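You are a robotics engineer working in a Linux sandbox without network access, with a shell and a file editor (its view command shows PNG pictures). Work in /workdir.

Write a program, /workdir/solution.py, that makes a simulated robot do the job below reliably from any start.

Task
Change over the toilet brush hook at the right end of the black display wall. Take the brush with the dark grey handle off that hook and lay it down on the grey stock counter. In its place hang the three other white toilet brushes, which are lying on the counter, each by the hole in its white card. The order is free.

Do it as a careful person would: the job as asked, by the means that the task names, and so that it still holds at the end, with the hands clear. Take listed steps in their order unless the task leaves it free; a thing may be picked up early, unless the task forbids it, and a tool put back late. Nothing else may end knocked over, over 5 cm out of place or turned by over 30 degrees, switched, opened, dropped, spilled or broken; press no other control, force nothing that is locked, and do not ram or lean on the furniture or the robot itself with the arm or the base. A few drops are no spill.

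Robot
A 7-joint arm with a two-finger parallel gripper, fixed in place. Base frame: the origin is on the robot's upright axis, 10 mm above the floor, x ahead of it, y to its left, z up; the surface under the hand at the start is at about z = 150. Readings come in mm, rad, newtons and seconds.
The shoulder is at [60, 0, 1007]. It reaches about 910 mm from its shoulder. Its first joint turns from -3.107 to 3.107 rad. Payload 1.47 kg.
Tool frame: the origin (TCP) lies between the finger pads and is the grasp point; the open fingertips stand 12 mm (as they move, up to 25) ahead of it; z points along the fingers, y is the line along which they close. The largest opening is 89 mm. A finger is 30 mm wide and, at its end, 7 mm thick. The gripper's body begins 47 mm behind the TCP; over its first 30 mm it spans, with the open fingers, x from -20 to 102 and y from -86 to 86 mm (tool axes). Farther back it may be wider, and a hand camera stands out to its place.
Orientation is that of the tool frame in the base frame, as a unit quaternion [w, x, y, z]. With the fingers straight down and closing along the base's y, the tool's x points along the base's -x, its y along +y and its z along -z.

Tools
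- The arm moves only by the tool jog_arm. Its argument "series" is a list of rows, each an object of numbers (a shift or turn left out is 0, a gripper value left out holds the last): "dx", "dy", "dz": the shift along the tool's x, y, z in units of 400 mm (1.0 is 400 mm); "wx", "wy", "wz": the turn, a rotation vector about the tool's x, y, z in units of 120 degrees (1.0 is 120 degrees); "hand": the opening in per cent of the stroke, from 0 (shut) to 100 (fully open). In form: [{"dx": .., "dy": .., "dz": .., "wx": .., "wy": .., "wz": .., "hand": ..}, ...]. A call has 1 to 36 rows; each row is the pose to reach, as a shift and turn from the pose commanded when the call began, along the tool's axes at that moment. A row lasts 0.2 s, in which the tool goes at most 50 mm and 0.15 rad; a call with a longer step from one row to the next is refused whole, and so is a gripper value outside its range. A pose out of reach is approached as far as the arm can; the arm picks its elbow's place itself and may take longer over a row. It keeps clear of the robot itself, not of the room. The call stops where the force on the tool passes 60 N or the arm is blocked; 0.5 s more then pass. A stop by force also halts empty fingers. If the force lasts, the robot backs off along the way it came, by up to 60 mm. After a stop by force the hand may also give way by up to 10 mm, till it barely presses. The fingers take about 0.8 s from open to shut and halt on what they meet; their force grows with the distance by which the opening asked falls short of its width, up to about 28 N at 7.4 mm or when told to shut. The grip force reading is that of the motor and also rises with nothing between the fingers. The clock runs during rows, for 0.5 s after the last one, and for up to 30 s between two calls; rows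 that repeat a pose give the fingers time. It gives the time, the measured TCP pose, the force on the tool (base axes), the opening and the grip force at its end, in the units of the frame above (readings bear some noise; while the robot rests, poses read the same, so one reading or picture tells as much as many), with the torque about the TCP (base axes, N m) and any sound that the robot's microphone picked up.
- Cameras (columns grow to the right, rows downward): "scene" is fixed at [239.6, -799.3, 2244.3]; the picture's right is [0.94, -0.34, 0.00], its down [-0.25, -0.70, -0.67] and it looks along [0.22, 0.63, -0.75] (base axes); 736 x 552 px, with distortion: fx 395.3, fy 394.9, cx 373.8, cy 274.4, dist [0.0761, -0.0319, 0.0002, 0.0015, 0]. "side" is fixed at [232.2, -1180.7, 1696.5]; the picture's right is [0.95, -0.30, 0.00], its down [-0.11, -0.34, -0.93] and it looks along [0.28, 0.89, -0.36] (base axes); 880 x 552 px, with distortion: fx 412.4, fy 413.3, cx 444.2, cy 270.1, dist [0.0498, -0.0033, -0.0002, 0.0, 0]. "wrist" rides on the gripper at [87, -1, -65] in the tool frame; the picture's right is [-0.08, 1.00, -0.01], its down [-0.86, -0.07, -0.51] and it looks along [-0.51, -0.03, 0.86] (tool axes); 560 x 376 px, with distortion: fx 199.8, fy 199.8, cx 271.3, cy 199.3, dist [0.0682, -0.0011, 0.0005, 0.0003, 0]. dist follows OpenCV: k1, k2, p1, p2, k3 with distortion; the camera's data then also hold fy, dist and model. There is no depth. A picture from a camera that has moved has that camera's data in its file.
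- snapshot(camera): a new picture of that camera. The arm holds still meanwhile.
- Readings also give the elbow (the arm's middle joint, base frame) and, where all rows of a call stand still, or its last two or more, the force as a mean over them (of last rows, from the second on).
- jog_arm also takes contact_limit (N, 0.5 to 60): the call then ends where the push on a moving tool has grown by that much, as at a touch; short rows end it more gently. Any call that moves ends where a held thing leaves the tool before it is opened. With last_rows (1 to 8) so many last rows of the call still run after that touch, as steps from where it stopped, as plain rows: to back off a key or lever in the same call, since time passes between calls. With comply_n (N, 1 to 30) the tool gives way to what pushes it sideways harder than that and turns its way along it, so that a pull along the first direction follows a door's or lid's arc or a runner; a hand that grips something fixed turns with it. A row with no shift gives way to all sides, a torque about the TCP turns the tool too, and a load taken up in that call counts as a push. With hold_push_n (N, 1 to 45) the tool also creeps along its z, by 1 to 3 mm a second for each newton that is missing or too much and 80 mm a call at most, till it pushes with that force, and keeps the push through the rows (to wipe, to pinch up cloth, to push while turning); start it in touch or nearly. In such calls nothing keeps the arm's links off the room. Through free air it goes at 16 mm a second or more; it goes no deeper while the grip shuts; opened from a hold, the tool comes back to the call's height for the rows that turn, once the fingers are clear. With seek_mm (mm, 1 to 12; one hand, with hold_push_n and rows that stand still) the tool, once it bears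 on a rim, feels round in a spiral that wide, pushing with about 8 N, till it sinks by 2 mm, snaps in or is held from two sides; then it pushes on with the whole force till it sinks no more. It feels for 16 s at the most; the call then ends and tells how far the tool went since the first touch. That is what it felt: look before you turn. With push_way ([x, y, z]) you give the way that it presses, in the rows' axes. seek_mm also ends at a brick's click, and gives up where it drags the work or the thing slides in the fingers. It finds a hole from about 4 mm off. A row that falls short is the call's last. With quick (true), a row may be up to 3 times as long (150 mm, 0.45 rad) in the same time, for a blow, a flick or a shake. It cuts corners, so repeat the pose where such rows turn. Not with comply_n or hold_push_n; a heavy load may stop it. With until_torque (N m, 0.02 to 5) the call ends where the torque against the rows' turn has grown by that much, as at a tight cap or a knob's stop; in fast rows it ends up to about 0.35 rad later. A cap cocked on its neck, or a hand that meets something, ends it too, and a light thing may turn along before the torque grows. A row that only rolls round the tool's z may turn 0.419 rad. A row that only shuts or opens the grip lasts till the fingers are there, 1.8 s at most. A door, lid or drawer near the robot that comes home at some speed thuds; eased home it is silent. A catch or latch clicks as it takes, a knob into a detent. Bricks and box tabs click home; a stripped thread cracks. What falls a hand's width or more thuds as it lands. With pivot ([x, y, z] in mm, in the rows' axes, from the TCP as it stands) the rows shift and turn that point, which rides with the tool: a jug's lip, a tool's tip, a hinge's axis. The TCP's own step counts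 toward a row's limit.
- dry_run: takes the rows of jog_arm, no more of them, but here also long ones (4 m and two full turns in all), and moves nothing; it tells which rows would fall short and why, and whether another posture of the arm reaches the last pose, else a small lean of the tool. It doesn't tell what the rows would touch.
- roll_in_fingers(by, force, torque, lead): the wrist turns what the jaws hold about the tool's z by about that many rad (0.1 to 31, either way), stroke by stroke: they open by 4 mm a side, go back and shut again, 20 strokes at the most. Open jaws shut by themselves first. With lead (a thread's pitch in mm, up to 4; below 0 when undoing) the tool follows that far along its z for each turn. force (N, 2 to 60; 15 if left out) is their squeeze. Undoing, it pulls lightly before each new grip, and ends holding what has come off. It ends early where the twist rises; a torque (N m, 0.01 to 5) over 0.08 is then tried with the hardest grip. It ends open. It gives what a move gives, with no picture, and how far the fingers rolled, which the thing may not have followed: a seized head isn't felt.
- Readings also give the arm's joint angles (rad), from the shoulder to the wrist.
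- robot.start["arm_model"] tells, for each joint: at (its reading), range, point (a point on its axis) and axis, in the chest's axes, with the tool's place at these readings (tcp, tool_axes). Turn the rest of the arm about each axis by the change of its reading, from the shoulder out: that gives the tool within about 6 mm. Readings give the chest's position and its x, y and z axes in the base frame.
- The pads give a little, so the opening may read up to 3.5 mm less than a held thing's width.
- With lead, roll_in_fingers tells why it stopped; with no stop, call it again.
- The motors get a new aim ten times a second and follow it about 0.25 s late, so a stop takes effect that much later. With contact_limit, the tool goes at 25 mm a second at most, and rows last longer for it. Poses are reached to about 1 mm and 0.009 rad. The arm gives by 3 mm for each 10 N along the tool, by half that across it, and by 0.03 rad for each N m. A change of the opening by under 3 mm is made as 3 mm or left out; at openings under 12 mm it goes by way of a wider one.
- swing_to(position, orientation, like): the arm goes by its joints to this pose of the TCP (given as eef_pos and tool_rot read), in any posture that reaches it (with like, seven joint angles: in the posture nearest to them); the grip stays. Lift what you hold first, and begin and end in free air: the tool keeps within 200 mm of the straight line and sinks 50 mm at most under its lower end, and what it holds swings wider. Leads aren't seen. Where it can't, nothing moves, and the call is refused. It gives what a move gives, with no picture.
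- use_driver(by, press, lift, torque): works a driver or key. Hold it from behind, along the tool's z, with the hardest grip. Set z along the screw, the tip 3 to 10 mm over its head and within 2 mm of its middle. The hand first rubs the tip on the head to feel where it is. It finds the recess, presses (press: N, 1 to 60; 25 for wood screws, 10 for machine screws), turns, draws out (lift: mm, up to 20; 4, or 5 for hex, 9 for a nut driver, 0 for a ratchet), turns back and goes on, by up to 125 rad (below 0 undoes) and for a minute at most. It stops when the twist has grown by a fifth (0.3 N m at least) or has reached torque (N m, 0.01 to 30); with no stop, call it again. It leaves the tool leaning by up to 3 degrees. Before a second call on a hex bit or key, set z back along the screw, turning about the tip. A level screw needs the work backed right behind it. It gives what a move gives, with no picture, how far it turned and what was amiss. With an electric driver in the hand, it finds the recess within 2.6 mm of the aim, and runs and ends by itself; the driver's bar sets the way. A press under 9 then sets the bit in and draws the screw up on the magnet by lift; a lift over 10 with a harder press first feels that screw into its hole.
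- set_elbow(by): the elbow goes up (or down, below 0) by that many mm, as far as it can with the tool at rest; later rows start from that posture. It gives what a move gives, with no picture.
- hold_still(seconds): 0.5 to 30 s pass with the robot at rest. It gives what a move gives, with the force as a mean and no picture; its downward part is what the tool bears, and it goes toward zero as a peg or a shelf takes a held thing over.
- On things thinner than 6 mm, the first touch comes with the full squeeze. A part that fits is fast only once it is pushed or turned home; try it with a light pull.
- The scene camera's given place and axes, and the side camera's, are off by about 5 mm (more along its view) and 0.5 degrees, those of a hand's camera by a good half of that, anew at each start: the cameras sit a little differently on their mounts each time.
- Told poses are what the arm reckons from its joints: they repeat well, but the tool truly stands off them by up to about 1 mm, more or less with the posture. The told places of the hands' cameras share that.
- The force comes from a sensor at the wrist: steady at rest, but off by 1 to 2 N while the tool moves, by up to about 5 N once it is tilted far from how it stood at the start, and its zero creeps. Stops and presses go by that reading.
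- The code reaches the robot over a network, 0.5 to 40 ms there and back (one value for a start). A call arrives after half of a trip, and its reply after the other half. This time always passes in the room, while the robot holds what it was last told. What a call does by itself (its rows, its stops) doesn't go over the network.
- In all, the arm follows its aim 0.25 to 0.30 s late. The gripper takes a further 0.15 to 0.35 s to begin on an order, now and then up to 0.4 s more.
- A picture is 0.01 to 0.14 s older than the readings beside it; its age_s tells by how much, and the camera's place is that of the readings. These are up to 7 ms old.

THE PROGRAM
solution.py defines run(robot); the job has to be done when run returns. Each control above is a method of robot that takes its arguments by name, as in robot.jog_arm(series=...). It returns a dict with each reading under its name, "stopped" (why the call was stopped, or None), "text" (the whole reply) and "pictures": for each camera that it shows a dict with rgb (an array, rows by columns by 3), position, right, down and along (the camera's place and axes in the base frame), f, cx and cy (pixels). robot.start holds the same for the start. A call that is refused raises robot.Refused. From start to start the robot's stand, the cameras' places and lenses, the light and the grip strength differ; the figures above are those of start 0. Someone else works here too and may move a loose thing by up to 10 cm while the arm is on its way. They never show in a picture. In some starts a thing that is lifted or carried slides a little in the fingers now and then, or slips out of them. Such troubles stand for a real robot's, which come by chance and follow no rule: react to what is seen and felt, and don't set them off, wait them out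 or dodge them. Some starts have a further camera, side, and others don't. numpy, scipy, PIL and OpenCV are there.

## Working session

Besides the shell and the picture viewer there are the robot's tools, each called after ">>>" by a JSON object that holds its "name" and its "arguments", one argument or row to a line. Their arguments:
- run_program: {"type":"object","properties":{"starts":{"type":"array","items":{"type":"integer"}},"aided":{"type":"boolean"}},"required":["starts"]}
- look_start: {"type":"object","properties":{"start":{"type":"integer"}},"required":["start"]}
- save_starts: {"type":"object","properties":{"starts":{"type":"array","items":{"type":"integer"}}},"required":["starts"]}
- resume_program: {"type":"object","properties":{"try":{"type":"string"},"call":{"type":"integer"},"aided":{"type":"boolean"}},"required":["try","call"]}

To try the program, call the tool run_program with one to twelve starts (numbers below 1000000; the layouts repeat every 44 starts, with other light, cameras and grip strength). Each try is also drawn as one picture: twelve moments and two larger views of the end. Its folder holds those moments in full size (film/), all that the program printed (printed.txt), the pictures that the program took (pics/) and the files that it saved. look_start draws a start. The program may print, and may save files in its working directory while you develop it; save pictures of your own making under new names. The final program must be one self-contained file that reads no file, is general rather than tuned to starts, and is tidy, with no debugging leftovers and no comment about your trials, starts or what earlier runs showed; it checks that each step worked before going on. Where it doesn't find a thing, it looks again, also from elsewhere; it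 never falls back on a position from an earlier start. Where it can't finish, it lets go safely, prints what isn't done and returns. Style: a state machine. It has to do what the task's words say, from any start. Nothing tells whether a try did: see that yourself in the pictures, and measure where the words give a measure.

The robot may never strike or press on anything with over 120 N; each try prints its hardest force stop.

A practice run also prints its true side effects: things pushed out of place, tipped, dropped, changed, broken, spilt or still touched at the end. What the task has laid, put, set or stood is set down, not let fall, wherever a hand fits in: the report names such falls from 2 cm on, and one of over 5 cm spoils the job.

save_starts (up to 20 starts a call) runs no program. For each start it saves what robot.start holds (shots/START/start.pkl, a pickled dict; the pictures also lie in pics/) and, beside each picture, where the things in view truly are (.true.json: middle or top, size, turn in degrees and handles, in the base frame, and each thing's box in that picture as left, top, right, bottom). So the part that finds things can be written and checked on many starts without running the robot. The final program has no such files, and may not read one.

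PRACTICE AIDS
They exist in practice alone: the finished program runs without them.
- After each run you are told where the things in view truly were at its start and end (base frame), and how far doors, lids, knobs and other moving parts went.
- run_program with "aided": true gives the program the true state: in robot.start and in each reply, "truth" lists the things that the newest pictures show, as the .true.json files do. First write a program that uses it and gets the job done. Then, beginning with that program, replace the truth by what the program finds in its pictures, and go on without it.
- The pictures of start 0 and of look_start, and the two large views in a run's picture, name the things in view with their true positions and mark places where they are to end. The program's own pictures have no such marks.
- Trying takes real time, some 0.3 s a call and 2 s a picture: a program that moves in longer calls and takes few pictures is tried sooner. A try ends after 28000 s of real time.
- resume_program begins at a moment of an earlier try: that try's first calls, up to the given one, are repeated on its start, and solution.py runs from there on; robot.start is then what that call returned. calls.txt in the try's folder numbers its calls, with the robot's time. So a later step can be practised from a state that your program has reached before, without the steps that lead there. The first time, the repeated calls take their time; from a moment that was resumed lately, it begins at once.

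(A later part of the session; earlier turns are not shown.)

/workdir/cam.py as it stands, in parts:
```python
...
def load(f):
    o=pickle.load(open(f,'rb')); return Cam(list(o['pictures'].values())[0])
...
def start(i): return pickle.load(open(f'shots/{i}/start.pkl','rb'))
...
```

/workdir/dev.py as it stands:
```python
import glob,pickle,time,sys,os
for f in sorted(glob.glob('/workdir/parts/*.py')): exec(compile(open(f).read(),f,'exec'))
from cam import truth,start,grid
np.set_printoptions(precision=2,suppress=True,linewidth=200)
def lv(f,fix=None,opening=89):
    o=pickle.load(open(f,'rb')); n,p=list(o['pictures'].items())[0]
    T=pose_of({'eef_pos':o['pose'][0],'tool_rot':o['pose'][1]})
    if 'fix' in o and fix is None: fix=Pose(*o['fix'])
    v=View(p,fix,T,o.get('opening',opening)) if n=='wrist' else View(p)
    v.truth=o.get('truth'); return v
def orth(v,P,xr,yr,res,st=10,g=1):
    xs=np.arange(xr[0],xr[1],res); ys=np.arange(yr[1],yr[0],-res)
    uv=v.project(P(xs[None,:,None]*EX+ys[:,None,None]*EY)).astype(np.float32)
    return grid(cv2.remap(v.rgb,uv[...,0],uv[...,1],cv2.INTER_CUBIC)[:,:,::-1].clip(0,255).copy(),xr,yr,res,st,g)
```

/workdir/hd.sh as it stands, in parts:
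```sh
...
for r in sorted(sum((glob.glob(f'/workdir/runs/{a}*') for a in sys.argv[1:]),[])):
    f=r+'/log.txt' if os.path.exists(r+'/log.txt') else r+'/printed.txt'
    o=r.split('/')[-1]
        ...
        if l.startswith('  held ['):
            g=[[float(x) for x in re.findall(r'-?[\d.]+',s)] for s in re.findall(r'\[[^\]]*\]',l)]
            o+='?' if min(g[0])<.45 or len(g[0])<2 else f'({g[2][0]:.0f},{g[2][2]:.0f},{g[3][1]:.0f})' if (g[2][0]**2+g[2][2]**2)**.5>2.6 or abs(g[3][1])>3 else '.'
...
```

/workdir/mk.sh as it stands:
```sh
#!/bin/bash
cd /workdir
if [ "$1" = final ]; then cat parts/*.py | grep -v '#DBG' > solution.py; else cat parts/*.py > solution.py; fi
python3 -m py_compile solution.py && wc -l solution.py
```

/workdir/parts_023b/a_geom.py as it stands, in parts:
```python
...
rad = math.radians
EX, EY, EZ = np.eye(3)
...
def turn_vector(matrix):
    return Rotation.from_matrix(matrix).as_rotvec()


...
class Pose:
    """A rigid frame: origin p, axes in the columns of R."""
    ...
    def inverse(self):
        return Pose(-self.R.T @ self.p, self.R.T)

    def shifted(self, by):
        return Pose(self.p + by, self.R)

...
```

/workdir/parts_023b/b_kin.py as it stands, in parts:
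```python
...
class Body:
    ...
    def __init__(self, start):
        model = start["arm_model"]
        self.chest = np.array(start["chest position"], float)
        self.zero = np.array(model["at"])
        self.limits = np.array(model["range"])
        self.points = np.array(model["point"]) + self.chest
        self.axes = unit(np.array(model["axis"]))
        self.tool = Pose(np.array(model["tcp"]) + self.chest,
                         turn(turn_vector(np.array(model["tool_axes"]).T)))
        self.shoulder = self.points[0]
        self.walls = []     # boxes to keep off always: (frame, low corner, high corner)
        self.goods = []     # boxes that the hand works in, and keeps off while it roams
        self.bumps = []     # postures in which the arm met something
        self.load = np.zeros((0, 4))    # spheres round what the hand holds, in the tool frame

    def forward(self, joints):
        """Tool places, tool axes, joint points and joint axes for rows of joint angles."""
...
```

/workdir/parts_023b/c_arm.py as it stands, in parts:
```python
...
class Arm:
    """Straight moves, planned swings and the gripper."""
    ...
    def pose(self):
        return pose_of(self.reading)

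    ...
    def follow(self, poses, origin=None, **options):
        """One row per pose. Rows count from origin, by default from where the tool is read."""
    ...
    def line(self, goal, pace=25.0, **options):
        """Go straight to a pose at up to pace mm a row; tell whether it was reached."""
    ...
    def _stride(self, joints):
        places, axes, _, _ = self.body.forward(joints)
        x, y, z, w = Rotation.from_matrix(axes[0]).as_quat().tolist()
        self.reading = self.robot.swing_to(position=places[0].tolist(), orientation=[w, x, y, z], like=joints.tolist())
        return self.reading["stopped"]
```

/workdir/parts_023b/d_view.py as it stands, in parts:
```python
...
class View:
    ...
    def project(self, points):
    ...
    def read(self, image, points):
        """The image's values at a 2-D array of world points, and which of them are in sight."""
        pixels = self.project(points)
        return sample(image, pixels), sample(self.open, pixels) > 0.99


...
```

View /workdir/v/a.png

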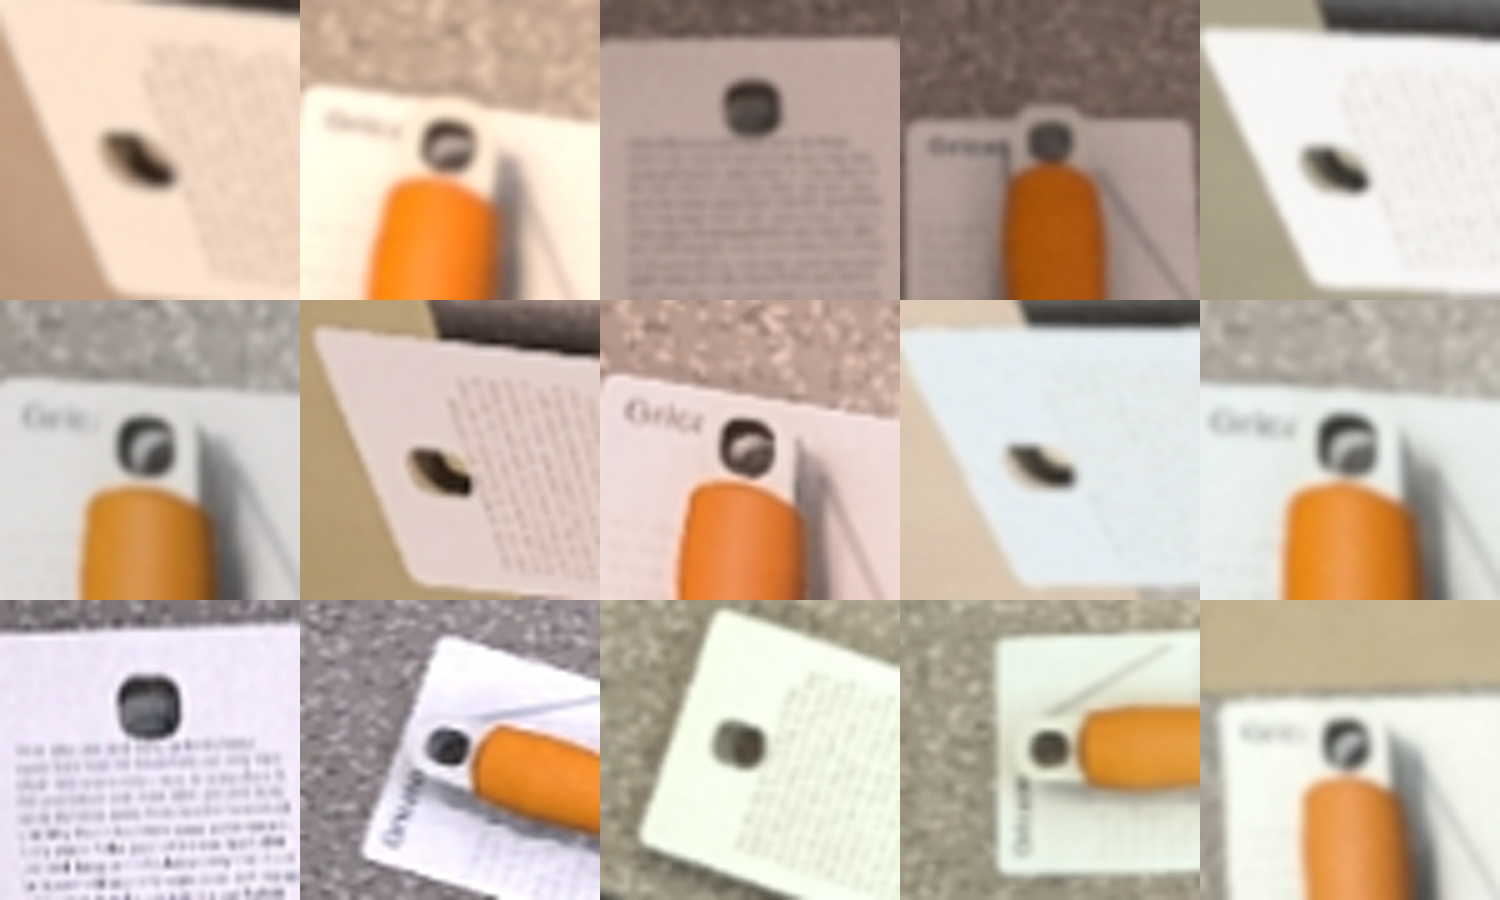

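```bash
cd /workdir && python3 - <<'E'
exec(open('dev.py').read())
import re
rows=[]
for d in ('runs/023_start154','runs/023_start152','runs/023_start163'):
    L=open(d+'/log.txt').read().splitlines(); c=[]
    for k,l in enumerate(L):
        if l.startswith('  pic'): n=int(l.split()[1])
        if l.startswith('  lying False'):
            g=[[float(x) for x in re.findall(r'-?[\d.]+',s)] for s in re.findall(r'\[[^\]]*\]',l)]
            P=Pose(g[0],Rotation.from_euler('xyz',g[1],degrees=True).as_matrix())
            for m in range(n-2,n+3):
                v=lv(f'{d}/w{m:03d}.pkl'); h=P(145.2*EX); px=v.project(h); dist=np.linalg.norm(h-v.pose.p)
                if 20<px[0]<540 and 15<px[1]<300: c.append((dist,v,P))
    c.sort(key=lambda a:a[0]); ims=[]
    for dist,v,P in c[:4]:
        im=orth(v,P*Pose(145.2*EX),(-22,22),(-18,18),.1,st=5); e=P.inverse()(v.pose.p)-145.2*EX
        im=np.ascontiguousarray(np.uint8(im)); cv2.putText(im,str((e[:2]/e[2]).round(2)),(40,40),0,.7,(0,0,255),2); ims.append(im)
    rows.append(np.hstack(ims))
cv2.imwrite('v/a.png',np.vstack(rows))
E
```

```text
(no output)
```

View /workdir/v/a.png

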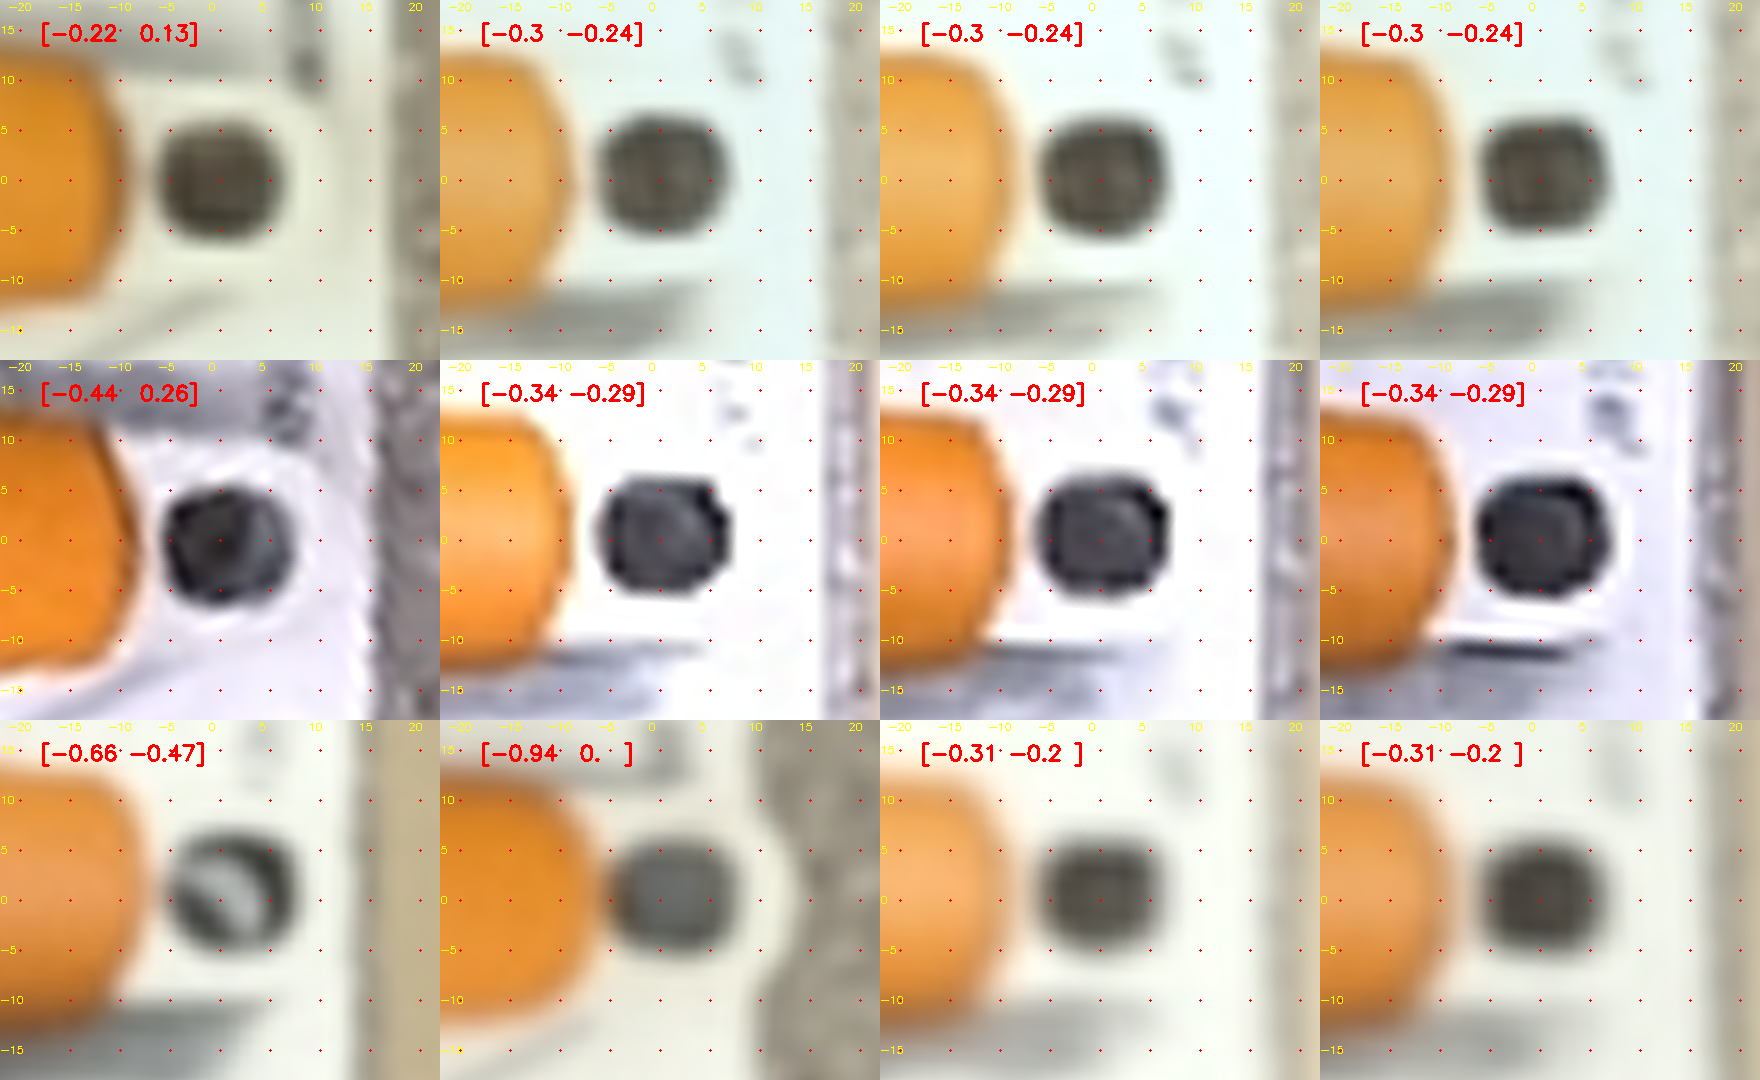

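```bash
cd /workdir && grep -h 'hole at\|borne\|hangs' runs/023*/log.txt | sed 's/  */ /g;s/\[ /[/g' | awk '/hole at/{gsub(/\].*/,"]");printf "%s ",$0;next}/borne/{sub(/.*\] \[/,"b[");printf "%s ",$0;next}{sub(/\].*/,"]");print}' | sed 's/hole at//g' | cut -c1-200
```

```text
  [-44.4 0.8 14. ]   [-43.4 0.2 13.7]   [-7.2 -0.4 3.8] b[130.4 0.4 -3.5]  hangs [116.8 1. -4.4]
  [-45.2 0.9 14.6]   [-8.1 -2.6 3.7] b[81.4 0.6 -3. ]  hangs [75.5 1. -3.3]
  [-44.8 -2. 14.2]   [-9.1 -0.4 4.5] b[127. 0.1 -3.8]  hangs [122.5 -0.2 -4.5]
  [-45.9 -1.6 14.6]   [-9.3 1.9 4.2]   [-45.6 -0.5 13.8]   [-45.6 0.5 11.4]   [-8.3 -1.7 0.8]   [-43.6 0.1 16.5]   [-45.9 3.5 13.5]   [-45.4 -4. 14. ]   [-8. -3.1 3.8]   [-44.3 -1.8 14. ]   [-9. 1. 3.
  [-43.9 -0.8 13.4]   [-9. 1.1 3.7] b[34.1 -0.5 0.4]  hangs [39.1 2.2 -3.9]
  [-46.7 0.2 14.1]   [-6.2 0.7 4.3] b[129.1 -0.8 -3.4]  hangs [121.7 -0.1 -4.2]
  [-44.5 -0.3 13.8]   [-7.6 0.3 3.7] b[81.5 -1.4 -3.4]  hangs [76.6 -1. -3.4]
  [-44.8 -1.3 13.9]   [-8.7 0.2 3.9] b[35.4 -0.3 -3.2]  hangs [32.8 0.8 -3.2]
  [-45. -1.1 14.6]   [-9.3 0.1 4.1] b[130.7 2.7 -3.2]  hangs [127.1 2.9 -3. ]
  [-44.2 -0.2 14.2]   [-7.4 -0.7 3.7] b[82.3 0.2 -3.3]  hangs [78.6 0.8 -2.9]
  [-45.2 0.1 14.8]   [-7.2 -1.7 3.7] b[34.5 1.5 -3.1]  hangs [33.5 1.3 -2.5]
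  [-44.1 -1.1 14. ]   [-8.5 -0.1 4.1] b[131.5 0.3 -4.5]  hangs [122.7 0.2 -4.2]
  [-44.7 -0.8 13.4]   [-8.1 0.6 3.8] b[81.1 -1.3 -4.1]  hangs [72.9 -1.3 -3.2]
  [-44.9 0.4 14.6]   [-8.5 0.6 3.5] b[33.6 -0.8 -3.5]  hangs [28.5 -0.7 -3. ]
  [-45.8 2.1 14.2]   [-5.4 0.2 3.6] b[128.2 0.2 -3.6]  hangs [124.8 0.3 -3.8]
  [-44.5 -0.3 13.9]   [-8.9 0.6 3. ] b[81.6 1.6 -3.5]  hangs [79.1 0.9 -3.5]
  [-44.1 0.3 13.7]   [-9.4 1. 4.8] b[32.2 -0.6 -2.7]  hangs [31.1 -0.7 -2.7]
  [-45.6 0.2 14.4]   [-7.1 -0.9 3.5] b[130.4 0.7 -3.4]  hangs [123.8 -0.3 -3.7]
  [-47.5 2.2 14.2]   [-5.4 -0.6 3.5] b[80.3 0.9 -3.2]  hangs [74.8 1. -2.9]
  [-43.7 0.6 13.2]   [-8.4 -2.2 4.5] b[32.5 -0.5 -2.4]  hangs [28.4 -0.8 -2.4]
  [-45.3 0.7 13.3]   [-5.9 0.1 3.6] b[128.3 0.5 -4. ]  hangs [122.8 0.5 -4.8]
  [-45.4 -1.2 13.2]   [-8.2 1.9 4.1] b[81. -0.1 -3.3]  hangs [77.6 -0. -3.9]
  [-45.6 -0.5 13.8]   [-8.5 -0.3 4.4] b[34.8 0.9 -3.8]  hangs [33.9 -0.1 -3.9]
```

```bash
cd /workdir && cat exm.sh && cat > ex10.py <<'E'
def run(robot):
    np.set_printoptions(precision=2, suppress=True, linewidth=200)
    arm=Arm(robot); C=arm.pose; out=open('log.txt','w')
    def go(shift,rows=1,tag='',**kw):
        nonlocal C
        arm.follow([C.shifted(np.array(shift)*(k+1)/rows) for k in range(rows)],origin=C,**kw); C=C.shifted(np.array(shift))
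        e=C.inverse()*arm.pose
        print(tag,shift,e.p,1000*turn_vector(e.R),'hole',e((200,0,170))-(200,0,170),arm.reading['stopped'] or '',file=out,flush=True)
    go((0,-100,0),5)
    for k in range(5): go((0,0,0),2,'still')
    for k in range(5): go((0,-.3,0),1,'tiny')
    for k in range(5): go((0,-1,0),1,'one')
    for k in range(8): go((0,-4,0),2,'four',contact_limit=6)
    for k in range(5): go((0,4,0),2,'back',contact_limit=6)
    for k in range(6): go((0,-20,0),10,'twenty',contact_limit=6)
    for k in range(6): go((0,20,0),10,'twenty',contact_limit=6)
E
./exm.sh ex10.py
```

```text
#!/bin/bash
# build solution.py = parts + experiment (overrides run)
cd /workdir; cat parts/*.py $1 > solution.py; python3 -m py_compile solution.py
```

>>> {"name": "run_program", "arguments": {
  "starts": [0],
  "aided": true
}}

```text
start 0: the program ran to its end; ended at 58 s after 41 calls; force stops 0; side effects: none; picture: runs/024_start0/film.png
truly, at the start (base frame, mm): rim brush middle [529.0, 181.0, 1447.0], turned -94.0 degrees; orange-handled curved toilet brush middle [477.0, -524.0, 913.0], turned 86.0 degrees; brush hook top [639.0, 190.0, 1650.0], turned -94.0 degrees; orange-handled curved toilet brush middle [556.0, -358.0, 912.0], turned 86.0 degrees; brown-handled curved toilet brush middle [424.0, -428.0, 911.0], turned -94.0 degrees
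truly, at the end (base frame, mm): rim brush middle [529.0, 181.0, 1447.0], turned -94.0 degrees; orange-handled curved toilet brush middle [477.0, -524.0, 913.0], turned 86.0 degrees; brush hook top [639.0, 190.0, 1650.0], turned -94.0 degrees; orange-handled curved toilet brush middle [556.0, -358.0, 912.0], turned 86.0 degrees; brown-handled curved toilet brush middle [424.0, -428.0, 911.0], turned -94.0 degrees
```

```bash
cd /workdir && ./mk.sh; sed 's/  */ /g;s/\[ /[/g' runs/024*/log.txt
```

```text
1397 solution.py
 (0, -100, 0) [0. 0.7 0. ] [0. 0. 0.] hole [0. 0.7 0. ] 
still (0, 0, 0) [0.4 -0.2 0.1] [0. 0. 0.] hole [0.4 -0.2 0.1] 
still (0, 0, 0) [0.4 -0.2 0.1] [0. 0. 0.] hole [0.4 -0.2 0.1] 
still (0, 0, 0) [0.4 -0.2 0.1] [0. 0. 0.] hole [0.4 -0.2 0.1] 
still (0, 0, 0) [0.4 -0.2 0.1] [0. 2. -0.] hole [0.74 -0.2 -0.3 ] 
still (0, 0, 0) [0.4 -0.2 0.2] [0. 2. -0.] hole [0.74 -0.2 -0.2 ] 
tiny (0, -0.3, 0) [0.4 0.1 0.2] [0. 2. -0.] hole [0.74 0.1 -0.2 ] 
tiny (0, -0.3, 0) [0.4 0.4 0.2] [0. 2. -0.] hole [0.74 0.4 -0.2 ] 
tiny (0, -0.3, 0) [0.4 0.7 0.1] [0. 0. 0.] hole [0.4 0.7 0.1] 
tiny (0, -0.3, 0) [-0.4 -0.4 0.3] [0. 2. -0.] hole [-0.06 -0.4 -0.1 ] 
tiny (0, -0.3, 0) [-0.4 -0.1 0.4] [0. 2. -0.] hole [-0.06 -0.1 -0. ] 
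one (0, -1, 0) [-0. -0.3 0. ] [0. 0. 0.] hole [-0. -0.3 0. ] 
one (0, -1, 0) [0.8 -0.3 0.2] [0. 0. 0.] hole [0.8 -0.3 0.2] 
one (0, -1, 0) [-0.2 -0.6 0.1] [0. 2. -0.] hole [0.14 -0.6 -0.3 ] 
one (0, -1, 0) [0.3 -0.5 0.1] [0. 0. 0.] hole [0.3 -0.5 0.1] 
one (0, -1, 0) [0.4 -0.5 -0.1] [0. 0. 0.] hole [0.4 -0.5 -0.1] 
four (0, -4, 0) [-0.2 0. 0.2] [0. 2. -0.] hole [0.14 0. -0.2 ] 
four (0, -4, 0) [0.1 -0.4 0.3] [0. 2. -0.] hole [0.44 -0.4 -0.1 ] 
four (0, -4, 0) [0.2 -0. 0.4] [0. 2. -0.] hole [0.54 -0. -0. ] 
four (0, -4, 0) [0. 0.4 0.4] [0. 2. -0.] hole [0.34 0.4 -0. ] 
four (0, -4, 0) [-0.3 -0.7 0.5] [0. 2. 2.] hole [0.04 -0.3 0.1 ] 
four (0, -4, 0) [0. 0.1 0.5] [0. 2. -0.] hole [0.34 0.1 0.1 ] 
four (0, -4, 0) [0.1 0.5 0.3] [0. 2. -0.] hole [0.44 0.5 -0.1 ] 
four (0, -4, 0) [0.3 -0. 0.1] [0. 2. -0.] hole [0.64 -0. -0.3 ] 
back (0, 4, 0) [0.4 -0.3 0.1] [2. 2. -0.] hole [0.74 -0.64 -0.3 ] 
back (0, 4, 0) [-0.1 0.3 0.3] [2. 2. -0.] hole [0.24 -0.04 -0.1 ] 
back (0, 4, 0) [-0.2 -0.2 0.4] [0. 2. -0.] hole [0.14 -0.2 -0. ] 
back (0, 4, 0) [-0.1 -0.5 0.6] [0. 2. -0.] hole [0.24 -0.5 0.2 ] 
back (0, 4, 0) [-0.2 -0.4 -0.2] [0. 2. -0.] hole [0.14 -0.4 -0.6 ] 
twenty (0, -20, 0) [-0. -0.3 -0.1] [0. 2. -0.] hole [0.34 -0.3 -0.5 ] 
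twenty (0, -20, 0) [0.1 -0.5 -0.5] [0. 2. 2.] hole [0.44 -0.1 -0.9 ] 
twenty (0, -20, 0) [0.5 -0.3 -0.3] [0. 0. 0.] hole [0.5 -0.3 -0.3] 
twenty (0, -20, 0) [0.7 -0.7 -0.1] [0. 2. -0.] hole [1.04 -0.7 -0.5 ] 
twenty (0, -20, 0) [0.2 -0. 0. ] [0. 2. -0.] hole [0.54 -0. -0.4 ] 
twenty (0, -20, 0) [0.7 -0.4 -0.1] [0. 2. 2.] hole [1.04 -0. -0.5 ] 
twenty (0, 20, 0) [0.4 0.2 0.5] [2. 2. -0.] hole [0.74 -0.14 0.1 ] 
twenty (0, 20, 0) [0.1 0.6 -0.1] [2. -0. 0.] hole [0.1 0.26 -0.1 ] 
twenty (0, 20, 0) [0.4 -0. -0.5] [2. 2. -0.] hole [0.74 -0.34 -0.9 ] 
twenty (0, 20, 0) [0.6 0.1 0. ] [2. -0. 0.] hole [0.6 -0.24 0. ] 
twenty (0, 20, 0) [0.2 -0.2 0.3] [2. 2. -0.] hole [0.54 -0.54 -0.1 ] 
twenty (0, 20, 0) [0.1 -0.3 0.1] [2. -0. 0.] hole [0.1 -0.64 0.1 ] 
```

```bash
cd /workdir && grep -n -B4 -A4 'OFF.*3\.[34]' runs/023_start149/log.txt runs/023_start154/log.txt | cut -d: -f2- | sed 's/.*log.txt-//;s/  */ /g' | cut -c1-170; head -5 runs/023_start149/calls.txt | cut -c1-400
```

```text
207- stop changed [-140. 260. 580.] (array([0., 0., 0.]), 0, -10)
208-VIA 1 lack 27 off 1.24 [ 7. 58.]
209-VIA 2 lack 36 off 1.3 [ 7. 58.] [-0.06 -0.68 0.22 2.35 -2.25 1.09 2.14] [-1.84 -0.52 0. 2.12 1.83 2.03 -1.48]
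210-VIA 2 lack 4 off 1.21 [ 7. 58.] [-0.06 -0.68 0.22 2.35 -2.25 1.09 2.14] [-1.84 -0.52 0. 2.12 1.83 2.03 -1.48]
211: OFF [-1.68 -0.42 -0.01 1.83 1.51 1.88 -0.9 ] [ 2.31 0.14 -1.86 -0.67 -3.48 -3.43 3.32]
212-VIA 1 lack 0 off 2.49 [76. 58.]
213- pic 67
214- stop changed [-270. 170. 610.] (array([0., 0., 0.]), 0, -10)
215- pic 68
--
242- pic 74
243- hangs [28.4 -0.8 -2.4] [0.73, 0.98, 0.95] [ 602.7 -125.8 1516.8] [ 0.8 1.1 -38.7]
244-== CHECK_HOOK 441.3
245-VIA 1 lack 0 off 1.13 [25. 64.]
246: OFF [-1.32 -0.26 0.31 1.74 1.45 1.94 -1.1 ] [ 0.04 0.68 0.46 -0.77 -3.52 -3.56 3.42]
247-VIA 2 lack 5 off 2.9 [64. 64.] [-1.28 0.42 0.77 0.97 -2.07 -1.62 2.33] [-1.8 -0.34 0.3 2. 2.07 1.84 -1.57]
248- pic 75
249- pic 76
250- stop changed [-200. 280. 710.] (array([0., 0., 0.]), 0, -10)
1 0.1 s snapshot
2 5.5 s jog_arm
3 7.5 s swing_to
4 8.9 s swing_to
5 10.5 s swing_to
```

```bash
cd /workdir && grep '^==' runs/023_start149/log.txt | tail -2; awk '$2>400' runs/023_start149/calls.txt | tr '\n' ';' | sed 's/swing_to/sw/g'; echo; awk '$2>440' runs/023_start154/calls.txt | tr '\n' ';'| sed 's/swing_to/sw/g'; echo; cat ex9.py
```

```text
== CHECK_HOOK 404.2
== CHECK_COUNTER 440.3
269 400.5 s jog_arm;270 401.8 s jog_arm;271 404.2 s jog_arm;272 404.2 s snapshot;273 407.5 s sw;274 408.8 s sw;275 410.1 s sw;276 411.6 s sw;277 413.0 s sw;278 414.4 s sw;279 415.8 s sw;280 421.4 s sw;281 423.7 s sw;282 425.2 s sw;283 426.6 s sw;284 428.0 s sw;285 429.5 s sw;286 430.9 s sw;287 432.4 s sw;288 433.8 s sw;289 435.3 s sw;290 436.7 s sw;291 436.7 s snapshot;292 438.0 s sw;293 439.1 s sw;294 439.2 s snapshot;295 440.3 s sw;296 440.3 s snapshot;297 442.5 s sw;298 444.1 s sw;299 445.6 s sw;300 445.6 s snapshot;301 446.8 s sw;302 446.9 s snapshot;303 448.1 s sw;304 448.1 s snapshot;
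298 441.3 s jog_arm;299 441.3 s snapshot;300 443.6 s sw;301 445.1 s sw;302 446.6 s sw;303 448.1 s sw;304 449.5 s sw;305 456.3 s sw;306 458.6 s sw;307 460.1 s sw;308 462.4 s sw;309 463.9 s sw;310 465.4 s sw;311 467.7 s sw;312 470.0 s sw;313 471.5 s sw;314 472.7 s sw;315 474.8 s sw;316 476.1 s sw;317 476.1 s snapshot;318 478.1 s sw;319 478.1 s snapshot;320 479.5 s sw;321 479.5 s snapshot;322 482.2 s sw;323 483.6 s sw;324 485.0 s sw;325 486.4 s sw;326 486.4 s snapshot;327 487.5 s sw;328 487.5 s snapshot;329 488.7 s sw;330 488.7 s snapshot;
def run(robot):
    np.set_printoptions(precision=2, suppress=True, linewidth=200)
    import builtins; log = open("log.txt", "w"); globals()["print"] = lambda *a: builtins.print(*a, file=log, flush=True)
    j=Job(robot); a=j.arm; j.survey()
    brushes=find_lying(j.eyes.tour(j.counter,*COUNTER_TOUR,0),j.counter)
    for kind,pose in brushes:
        tilts=[t for t in (40,35,30,25,20,15) if all(a.body.posture(pose*grasp(kind.balance+s,rad(t)))[1]<8 for s in (-30,20))]
        if not tilts: continue
        tilt=tilts[0]; out=[]
        for s in (-30,-20,-10,0,10,20):
            grip=grasp(kind.balance+s,rad(tilt))
            (a.travel if s==-30 else a.line)(a.within_reach((pose*grip).shifted(70*EZ)))
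            pose=kind.fit([j.eyes.hand()],[pose],(5,5,.5,.02,.004,.03))[0]
            j.take(kind,pose,grip); low=a.pose; t0=np.mean([(a.feel(),a.reading["ft_torque"])[1] for _ in range(1)],axis=0)
            def pitch():
                v=j.eyes.hand(); p,sh=kind.fit([v],[v.tool*Pose(R=turn(rad(k)*EY))*j.held for k in (0,-7,7)],(.5,1,.3,.1,.15,.02))
                return round(math.degrees(turn_vector(j.held.R.T@v.tool.R.T@p.R)[1]),1)
            p0=pitch(); a.line(low.shifted(35*EZ),8); up=a.pose
            a.follow([up.shifted(z*EZ) for z in (40,0)*4]); p2=pitch()
            out.append((s,round(p2-p0,1)))
            a.line(low,4); j.let_go(JAWS); a.line(low.shifted(50*EZ))
        builtins.print(kind is CARD_UP,j.counter.inverse()(pose.p).round(),tilt,*out)
```

```bash
cd /workdir && cat > ex11.py <<'E'
def run(robot):
    import pickle
    np.set_printoptions(precision=2, suppress=True, linewidth=200)
    st=dict(robot.start)
    if "arm_model" not in st: robot.start.update(pickle.loads(bytes.fromhex("MODEL")))
    arm=Arm(robot); out=open('log.txt','w')
    def sw(q,tag):
        b=arm.joints; t=arm.reading["time"]
        try: arm._stride(np.array(q))
        except robot.Refused as e: print(tag,'refused',e,file=out); return
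        print(tag,'step',q-b,'err',arm.joints-q,round(arm.reading["time"]-t,1),arm.reading["stopped"] or '',file=out,flush=True)
    qa=arm.joints; print(qa,file=out)
    qb=np.array([-1.68,-0.42,-0.01,1.83,1.51,1.88,-0.9])
    for s in (.25,.5,.75,.9,1,1,1.1,1.25):
        sw(qa+s*(qb-qa),s)
        if s==1: print(arm.reading["text"][:300],file=out)
        for k in range(3):
            sw(qa,' back')
            if np.abs(arm.joints-qa).max()<.12: break
E
python3 - <<'E'
import pickle
from cam import start
s=start(17); m={k:s[k] for k in ('arm_model','chest position')}
t=open('/workdir/ex11.py').read().replace('"MODEL"','"'+pickle.dumps(m).hex()+'"'); open('/workdir/ex11.py','w').write(t)
E
./exm.sh ex11.py
```

```text
(no output)
```

>>> {"name": "resume_program", "arguments": {
  "try": "023_start149",
  "call": 279,
  "aided": true
}}

```text
start 149: the program ran to its end; ended at 453 s after 16 calls; force stops 0; side effects: none; picture: runs/025_start149/film.png
truly, at the start (base frame, mm): rim brush middle [518.0, -116.0, 1452.0], turned -134.0 degrees; orange-handled curved toilet brush middle [26.0, -624.0, 918.0], turned 46.0 degrees; brush hook top [608.0, -179.0, 1655.0], turned -134.0 degrees; orange-handled curved toilet brush middle [192.0, -547.0, 917.0], turned 46.0 degrees; brown-handled curved toilet brush middle [46.0, -516.0, 916.0], turned -134.0 degrees
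truly, at the end (base frame, mm): rim brush middle [-26.0, -745.0, 920.0], turned -134.0 degrees; orange-handled curved toilet brush middle [532.0, -110.0, 1436.0], turned -134.0 degrees; brush hook top [608.0, -179.0, 1655.0], turned -134.0 degrees; orange-handled curved toilet brush middle [602.0, -170.0, 1436.0], turned 47.0 degrees; brown-handled curved toilet brush middle [566.0, -136.0, 1436.0], turned 47.0 degrees
truly, parts that move: light switch rocker turns from -7 (shut) to 7 (open) degrees: 7 at the start, 7 to 7 on the way, 7 at the end; top stock counter drawer slides from 0 (shut) to 475 (open) mm: 0 at the start, 0 to 0 on the way, 0 at the end; brush ticket holder turns from 0 (shut) to 80 (open) degrees: 8.7 at the start, 8.7 to 8.7 on the way, 8.7 at the end; squeegee ticket holder turns from 0 (shut) to 120 (open) degrees: 0 at the start, 0 to 0 on the way, 0 at the end; second squeegee ticket holder turns from 0 (shut) to 120 (open) degrees: 0 at the start, 0 to 0 on the way, 0 at the end; mop ticket holder turns from 0 (shut) to 120 (open) degrees: 0 at the start, 0 to 0 on the way, 0 at the end; second stock counter drawer slides from 0 (shut) to 475 (open) mm: 0 at the start, 0 to 0 on the way, 0 at the end
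```

```bash
cd /workdir && ./mk.sh; sed 's/  */ /g;s/\[ /[/g' runs/025*/log.txt
```

```text
1397 solution.py
[-1.42 -0.32 -0.07 1.55 1.15 1.7 -0.3 ]
0.25 step [-0.06 -0.02 0.02 0.07 0.09 0.05 -0.15] err [0.08 -0.01 -0.05 0. -0.02 -0.03 0.01] 0.8 
 back step [-0.02 0.03 0.04 -0.07 -0.07 -0.02 0.14] err [0.07 -0. -0.04 0. -0.02 -0.02 0.01] 1.0 
0.5 step [-0.19 -0.05 0.07 0.14 0.2 0.11 -0.31] err [0.08 -0. -0.05 0. -0.03 -0.03 0.01] 1.1 
 back step [0.05 0.05 0.02 -0.14 -0.15 -0.06 0.29] err [-0.01 0. 0. -0. 0. 0. -0.01] 1.1 
0.75 step [-0.19 -0.08 0.05 0.21 0.27 0.14 -0.44] err [0.08 -0.01 -0.05 0.01 -0.02 -0.03 0.01] 1.2 
 back step [0.11 0.08 0. -0.22 -0.24 -0.1 0.44] err [-0.08 -0. 0.05 0. 0.02 0.01 -0.01] 1.3 
0.9 step [-0.16 -0.09 0.01 0.25 0.3 0.15 -0.53] err [0.09 -0. -0.05 0. -0.03 -0.04 0. ] 1.3 
 back step [0.15 0.09 -0. -0.26 -0.29 -0.13 0.54] err [0.07 0. -0.04 -0. -0.02 -0.02 0. ] 1.4 
1 refused it found no way there; nothing moved
time: 427.0
eef_pos: [307.8, -313.6, 1412.8]
tool_rot: [-0.263, 0.756, -0.36, 0.48]
force: [-2.1, 0.8, -2.8]
ft_torque: [-0.04, -0.53, -0.12]
grip_width: 40.0
gripper_force: 0.0
joint angles: [-1.354, -0.321, -0.12, 1.546, 1.131, 1.677, -0.298]
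elbow: [45.1, 41.0, 1301.0]
chest position: [0.2, 0.0, 
 back step [-0.07 0. 0.04 0. 0.02 0.02 -0. ] err [0.07 0. -0.04 0. -0.02 -0.02 0.01] 0.8 
1 step [-0.33 -0.1 0.11 0.28 0.38 0.2 -0.6 ] err [2.28 0.14 -1.84 -0.66 -3.47 -3.43 3.32] 5.7 
time: 433.5
eef_pos: [284.6, -282.8, 1412.1]
tool_rot: [-0.233, 0.729, -0.133, 0.63]
force: [-1.9, 1.5, -3.4]
ft_torque: [0.05, -0.52, -0.26]
grip_width: 40.0
gripper_force: 0.0
joint angles: [0.6, -0.278, -1.85, 1.173, -1.96, -1.553, 2.416]
elbow: [10.8, -95.1, 1284.9]
chest position: [0.2, 0.0, 10
 back step [-2.02 -0.04 1.78 0.38 3.11 3.25 -2.72] err [0.08 -0. -0.05 0. -0.03 -0.02 0.01] 7.1 
1.1 refused it found no way there; nothing moved
 back step [-0.08 0. 0.05 -0. 0.03 0.02 -0.01] err [0.08 -0. -0.05 0. -0.03 -0.02 0.01] 0.8 
1.25 step [-0.41 -0.12 0.13 0.35 0.48 0.25 -0.76] err [2.12 0.1 -1.58 -0.59 -3.56 -3.41 3.27] 5.5 
 back step [-1.79 0.03 1.49 0.24 3.12 3.17 -2.53] err [0.08 -0.01 -0.05 0.01 -0.02 -0.03 0.01] 6.1 
```

```bash
cd /workdir && python3 - <<'E'
t=open('/workdir/ex11.py').read()
t=t[:t.index("    for s in (.25")]+'''    def dry(q):
        p,R,_,_=arm.body.forward(q); step=arm.pose.inverse()*Pose(p[0],R[0]); v=np.r_[step.p/400,turn_vector(step.R)/rad(120)]
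        r=robot.dry_run(series=[dict(zip(("dx","dy","dz","wx","wy","wz"),(v*k/8).tolist())) for k in range(1,9)]); print('dry',r["text"].split("time:")[0][:400],file=out)
    dry(qb); dry(qa+1.5*(qb-qa))
    def back():
        for k in range(3):
            if np.abs(arm.joints-qa).max()<.12: break
            try: arm._stride(qa)
            except robot.Refused: pass
    for j,ds in ((0,(.3,-.2)),(1,(.2,)),(3,(-.3,.2)),(4,(-.4,.3)),(5,(-.4,)),(6,(.5,-.5))):
        for d in ds:
            q=qb.copy(); q[j]+=d; sw(q,(j+1,d)); back()
'''
open('/workdir/ex11.py','w').write(t)
E
./exm.sh ex11.py
```

```text
(no output)
```

>>> {"name": "resume_program", "arguments": {
  "try": "023_start149",
  "call": 279,
  "aided": true
}}

```text
start 149: the program ran to its end; ended at 504 s after 22 calls; force stops 0; side effects: none; picture: runs/026_start149/film.png
truly, at the start (base frame, mm): rim brush middle [518.0, -116.0, 1452.0], turned -134.0 degrees; orange-handled curved toilet brush middle [26.0, -624.0, 918.0], turned 46.0 degrees; brush hook top [608.0, -179.0, 1655.0], turned -134.0 degrees; orange-handled curved toilet brush middle [192.0, -547.0, 917.0], turned 46.0 degrees; brown-handled curved toilet brush middle [46.0, -516.0, 916.0], turned -134.0 degrees
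truly, at the end (base frame, mm): rim brush middle [-26.0, -745.0, 920.0], turned -134.0 degrees; orange-handled curved toilet brush middle [532.0, -110.0, 1436.0], turned -134.0 degrees; brush hook top [608.0, -179.0, 1655.0], turned -134.0 degrees; orange-handled curved toilet brush middle [602.0, -170.0, 1436.0], turned 47.0 degrees; brown-handled curved toilet brush middle [566.0, -136.0, 1436.0], turned 47.0 degrees
truly, parts that move: brush ticket holder turns from 0 (shut) to 80 (open) degrees: 8.7 at the start, 8.7 to 8.7 on the way, 8.7 at the end
```

```bash
cd /workdir && ./mk.sh; sed 's/  */ /g;s/\[ /[/g' runs/026*/log.txt
```

```text
1397 solution.py
[-1.42 -0.32 -0.07 1.55 1.15 1.7 -0.3 ]
dry every row is in reach
dry every row is in reach
(1, 0.3) step [0.04 -0.1 0.07 0.28 0.36 0.18 -0.6 ] err [2.28 0.12 -1.8 -0.68 -3.51 -3.42 3.33] 5.6 
(1, -0.2) refused it found no way there; nothing moved
(2, 0.2) step [-0.34 0.11 0.12 0.28 0.39 0.21 -0.61] err [-0.56 0.71 1.05 -0.68 -3.55 -3.4 3.35] 6.1 
(4, -0.3) step [-0.34 -0.1 0.12 -0.02 0.39 0.21 -0.61] err [0.1 -0. -0.05 -0. -0.05 -0.04 0. ] 1.4 
(4, 0.2) step [-0.33 -0.09 0.11 0.48 0.38 0.2 -0.61] err [2.24 -0.47 -1.13 -0.59 -4.24 -2.98 3.69] 5.1 
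(5, -0.4) step [-0.35 -0.09 0.12 0.28 -0.01 0.21 -0.61] err [0.09 -0. -0.06 0.01 -0.03 -0.03 0.01] 1.4 
(5, 0.3) step [-0.32 -0.1 0.11 0.29 0.68 0.2 -0.6 ] err [2.4 0.15 -1.98 -0.73 -3.46 -3.43 3.26] 5.7 
(6, -0.4) step [-0.34 -0.09 0.11 0.28 0.38 -0.19 -0.6 ] err [-0.43 0.59 0.49 -0.71 -3.24 -2.94 3.28] 4.5 
(7, 0.5) step [-0.37 -0.1 0.13 0.29 0.4 0.21 -0.11] err [2.32 0.14 -1.87 -0.68 -3.47 -3.44 3.32] 6.1 
(7, -0.5) step [-0.34 -0.1 0.12 0.28 0.38 0.21 -1.11] err [2.3 0.14 -1.85 -0.67 -3.48 -3.43 3.33] 5.5 
```

```bash
cd /workdir && cat > ex12.py <<'E'
def run(robot):
    import pickle
    arm=Arm(robot); rng=np.random.default_rng(1); data=[]
    home=np.array([-2.2,-.6,0,1.7,0,1.3,0])
    arm.line(arm.pose.shifted((-100,-150,100)))
    for k in range(3):
        try: arm._stride(home)
        except robot.Refused: pass
    cur=home.copy()
    for n in range(800):
        q=cur.copy()
        if np.abs(arm.joints-cur).max()<.5:
            while True:
                q=cur.copy(); q[3]+=rng.uniform(-.45,.45); q[4]+=rng.uniform(-.7,.7)
                if 1.2<q[3]<2.6 and -2.7<q[4]<2.4: break
        b=arm.joints
        try: s=arm._stride(q); r=arm.joints
        except robot.Refused: r=None; s=None
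        data.append((b,q,r,s))
        if r is not None and np.abs(r-q).max()<.5: cur=q
        elif (q==cur).all(): cur=cur+rng.normal(size=7)*(0,0,0,.1,.1,0,0)
    pickle.dump(data,open('data.pkl','wb'))
E
./exm.sh ex12.py
```

```text
(no output)
```

>>> {"name": "run_program", "arguments": {
  "starts": [0],
  "aided": true
}}

```text
start 0: the program ran to its end; ended at 1088 s after 804 calls; force stops 0; side effects: none; picture: runs/027_start0/film.png
truly, at the start (base frame, mm): rim brush middle [529.0, 181.0, 1447.0], turned -94.0 degrees; orange-handled curved toilet brush middle [477.0, -524.0, 913.0], turned 86.0 degrees; brush hook top [639.0, 190.0, 1650.0], turned -94.0 degrees; orange-handled curved toilet brush middle [556.0, -358.0, 912.0], turned 86.0 degrees; brown-handled curved toilet brush middle [424.0, -428.0, 911.0], turned -94.0 degrees
truly, at the end (base frame, mm): rim brush middle [529.0, 181.0, 1447.0], turned -94.0 degrees; orange-handled curved toilet brush middle [477.0, -524.0, 913.0], turned 86.0 degrees; brush hook top [639.0, 190.0, 1650.0], turned -94.0 degrees; orange-handled curved toilet brush middle [556.0, -358.0, 912.0], turned 86.0 degrees; brown-handled curved toilet brush middle [424.0, -428.0, 911.0], turned -94.0 degrees
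truly, parts that move: brush ticket holder turns from 0 (shut) to 80 (open) degrees: 0 at the start, 0 to 0 on the way, 0 at the end
```

```bash
cd /workdir && ./mk.sh; cat > t25.py <<'E'
import pickle,glob,numpy as np,cv2,sys
np.set_printoptions(precision=2,suppress=True,linewidth=200)
D=sum((pickle.load(open(f,'rb')) for f in glob.glob(f'runs/{sys.argv[1]}*/data.pkl')),[])
im=np.full((620,1700,3),255,np.uint8); P=lambda q:(int(900+q[4]*300),int(600-(q[3]-.9)*300))
import collections; c=collections.Counter()
for want in (0,1):
  for b,q,r,s in D:
    if np.abs(b-q).max()>1.3: continue
    e=9 if r is None else np.abs(r-q).max(); k='ref' if r is None else 'flip' if e>1.5 else 'off' if e>.25 else 'ok'
    if (k!='ok')!=want: continue
    c[k]+=1; cv2.arrowedLine(im,P(b),P(q),{'ref':(0,0,255),'flip':(255,0,255),'off':(255,0,0),'ok':(170,220,170)}[k],1+want,cv2.LINE_AA,tipLength=.08)
for x in np.arange(-2.5,2.6,.5): cv2.putText(im,str(x),(int(890+x*300),615),0,.5,(0,0,0))
for y in (1,1.5,2,2.5): cv2.putText(im,str(y),(0,int(600-(y-.9)*300)),0,.5,(0,0,0))
print(c,sum(bool(d[3]) for d in D)); cv2.imwrite('v/a.png',im)
E
python3 t25.py 027
```

```text
1397 solution.py
Counter({'ok': 786, 'off': 3, 'ref': 3, 'flip': 2}) 0
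```

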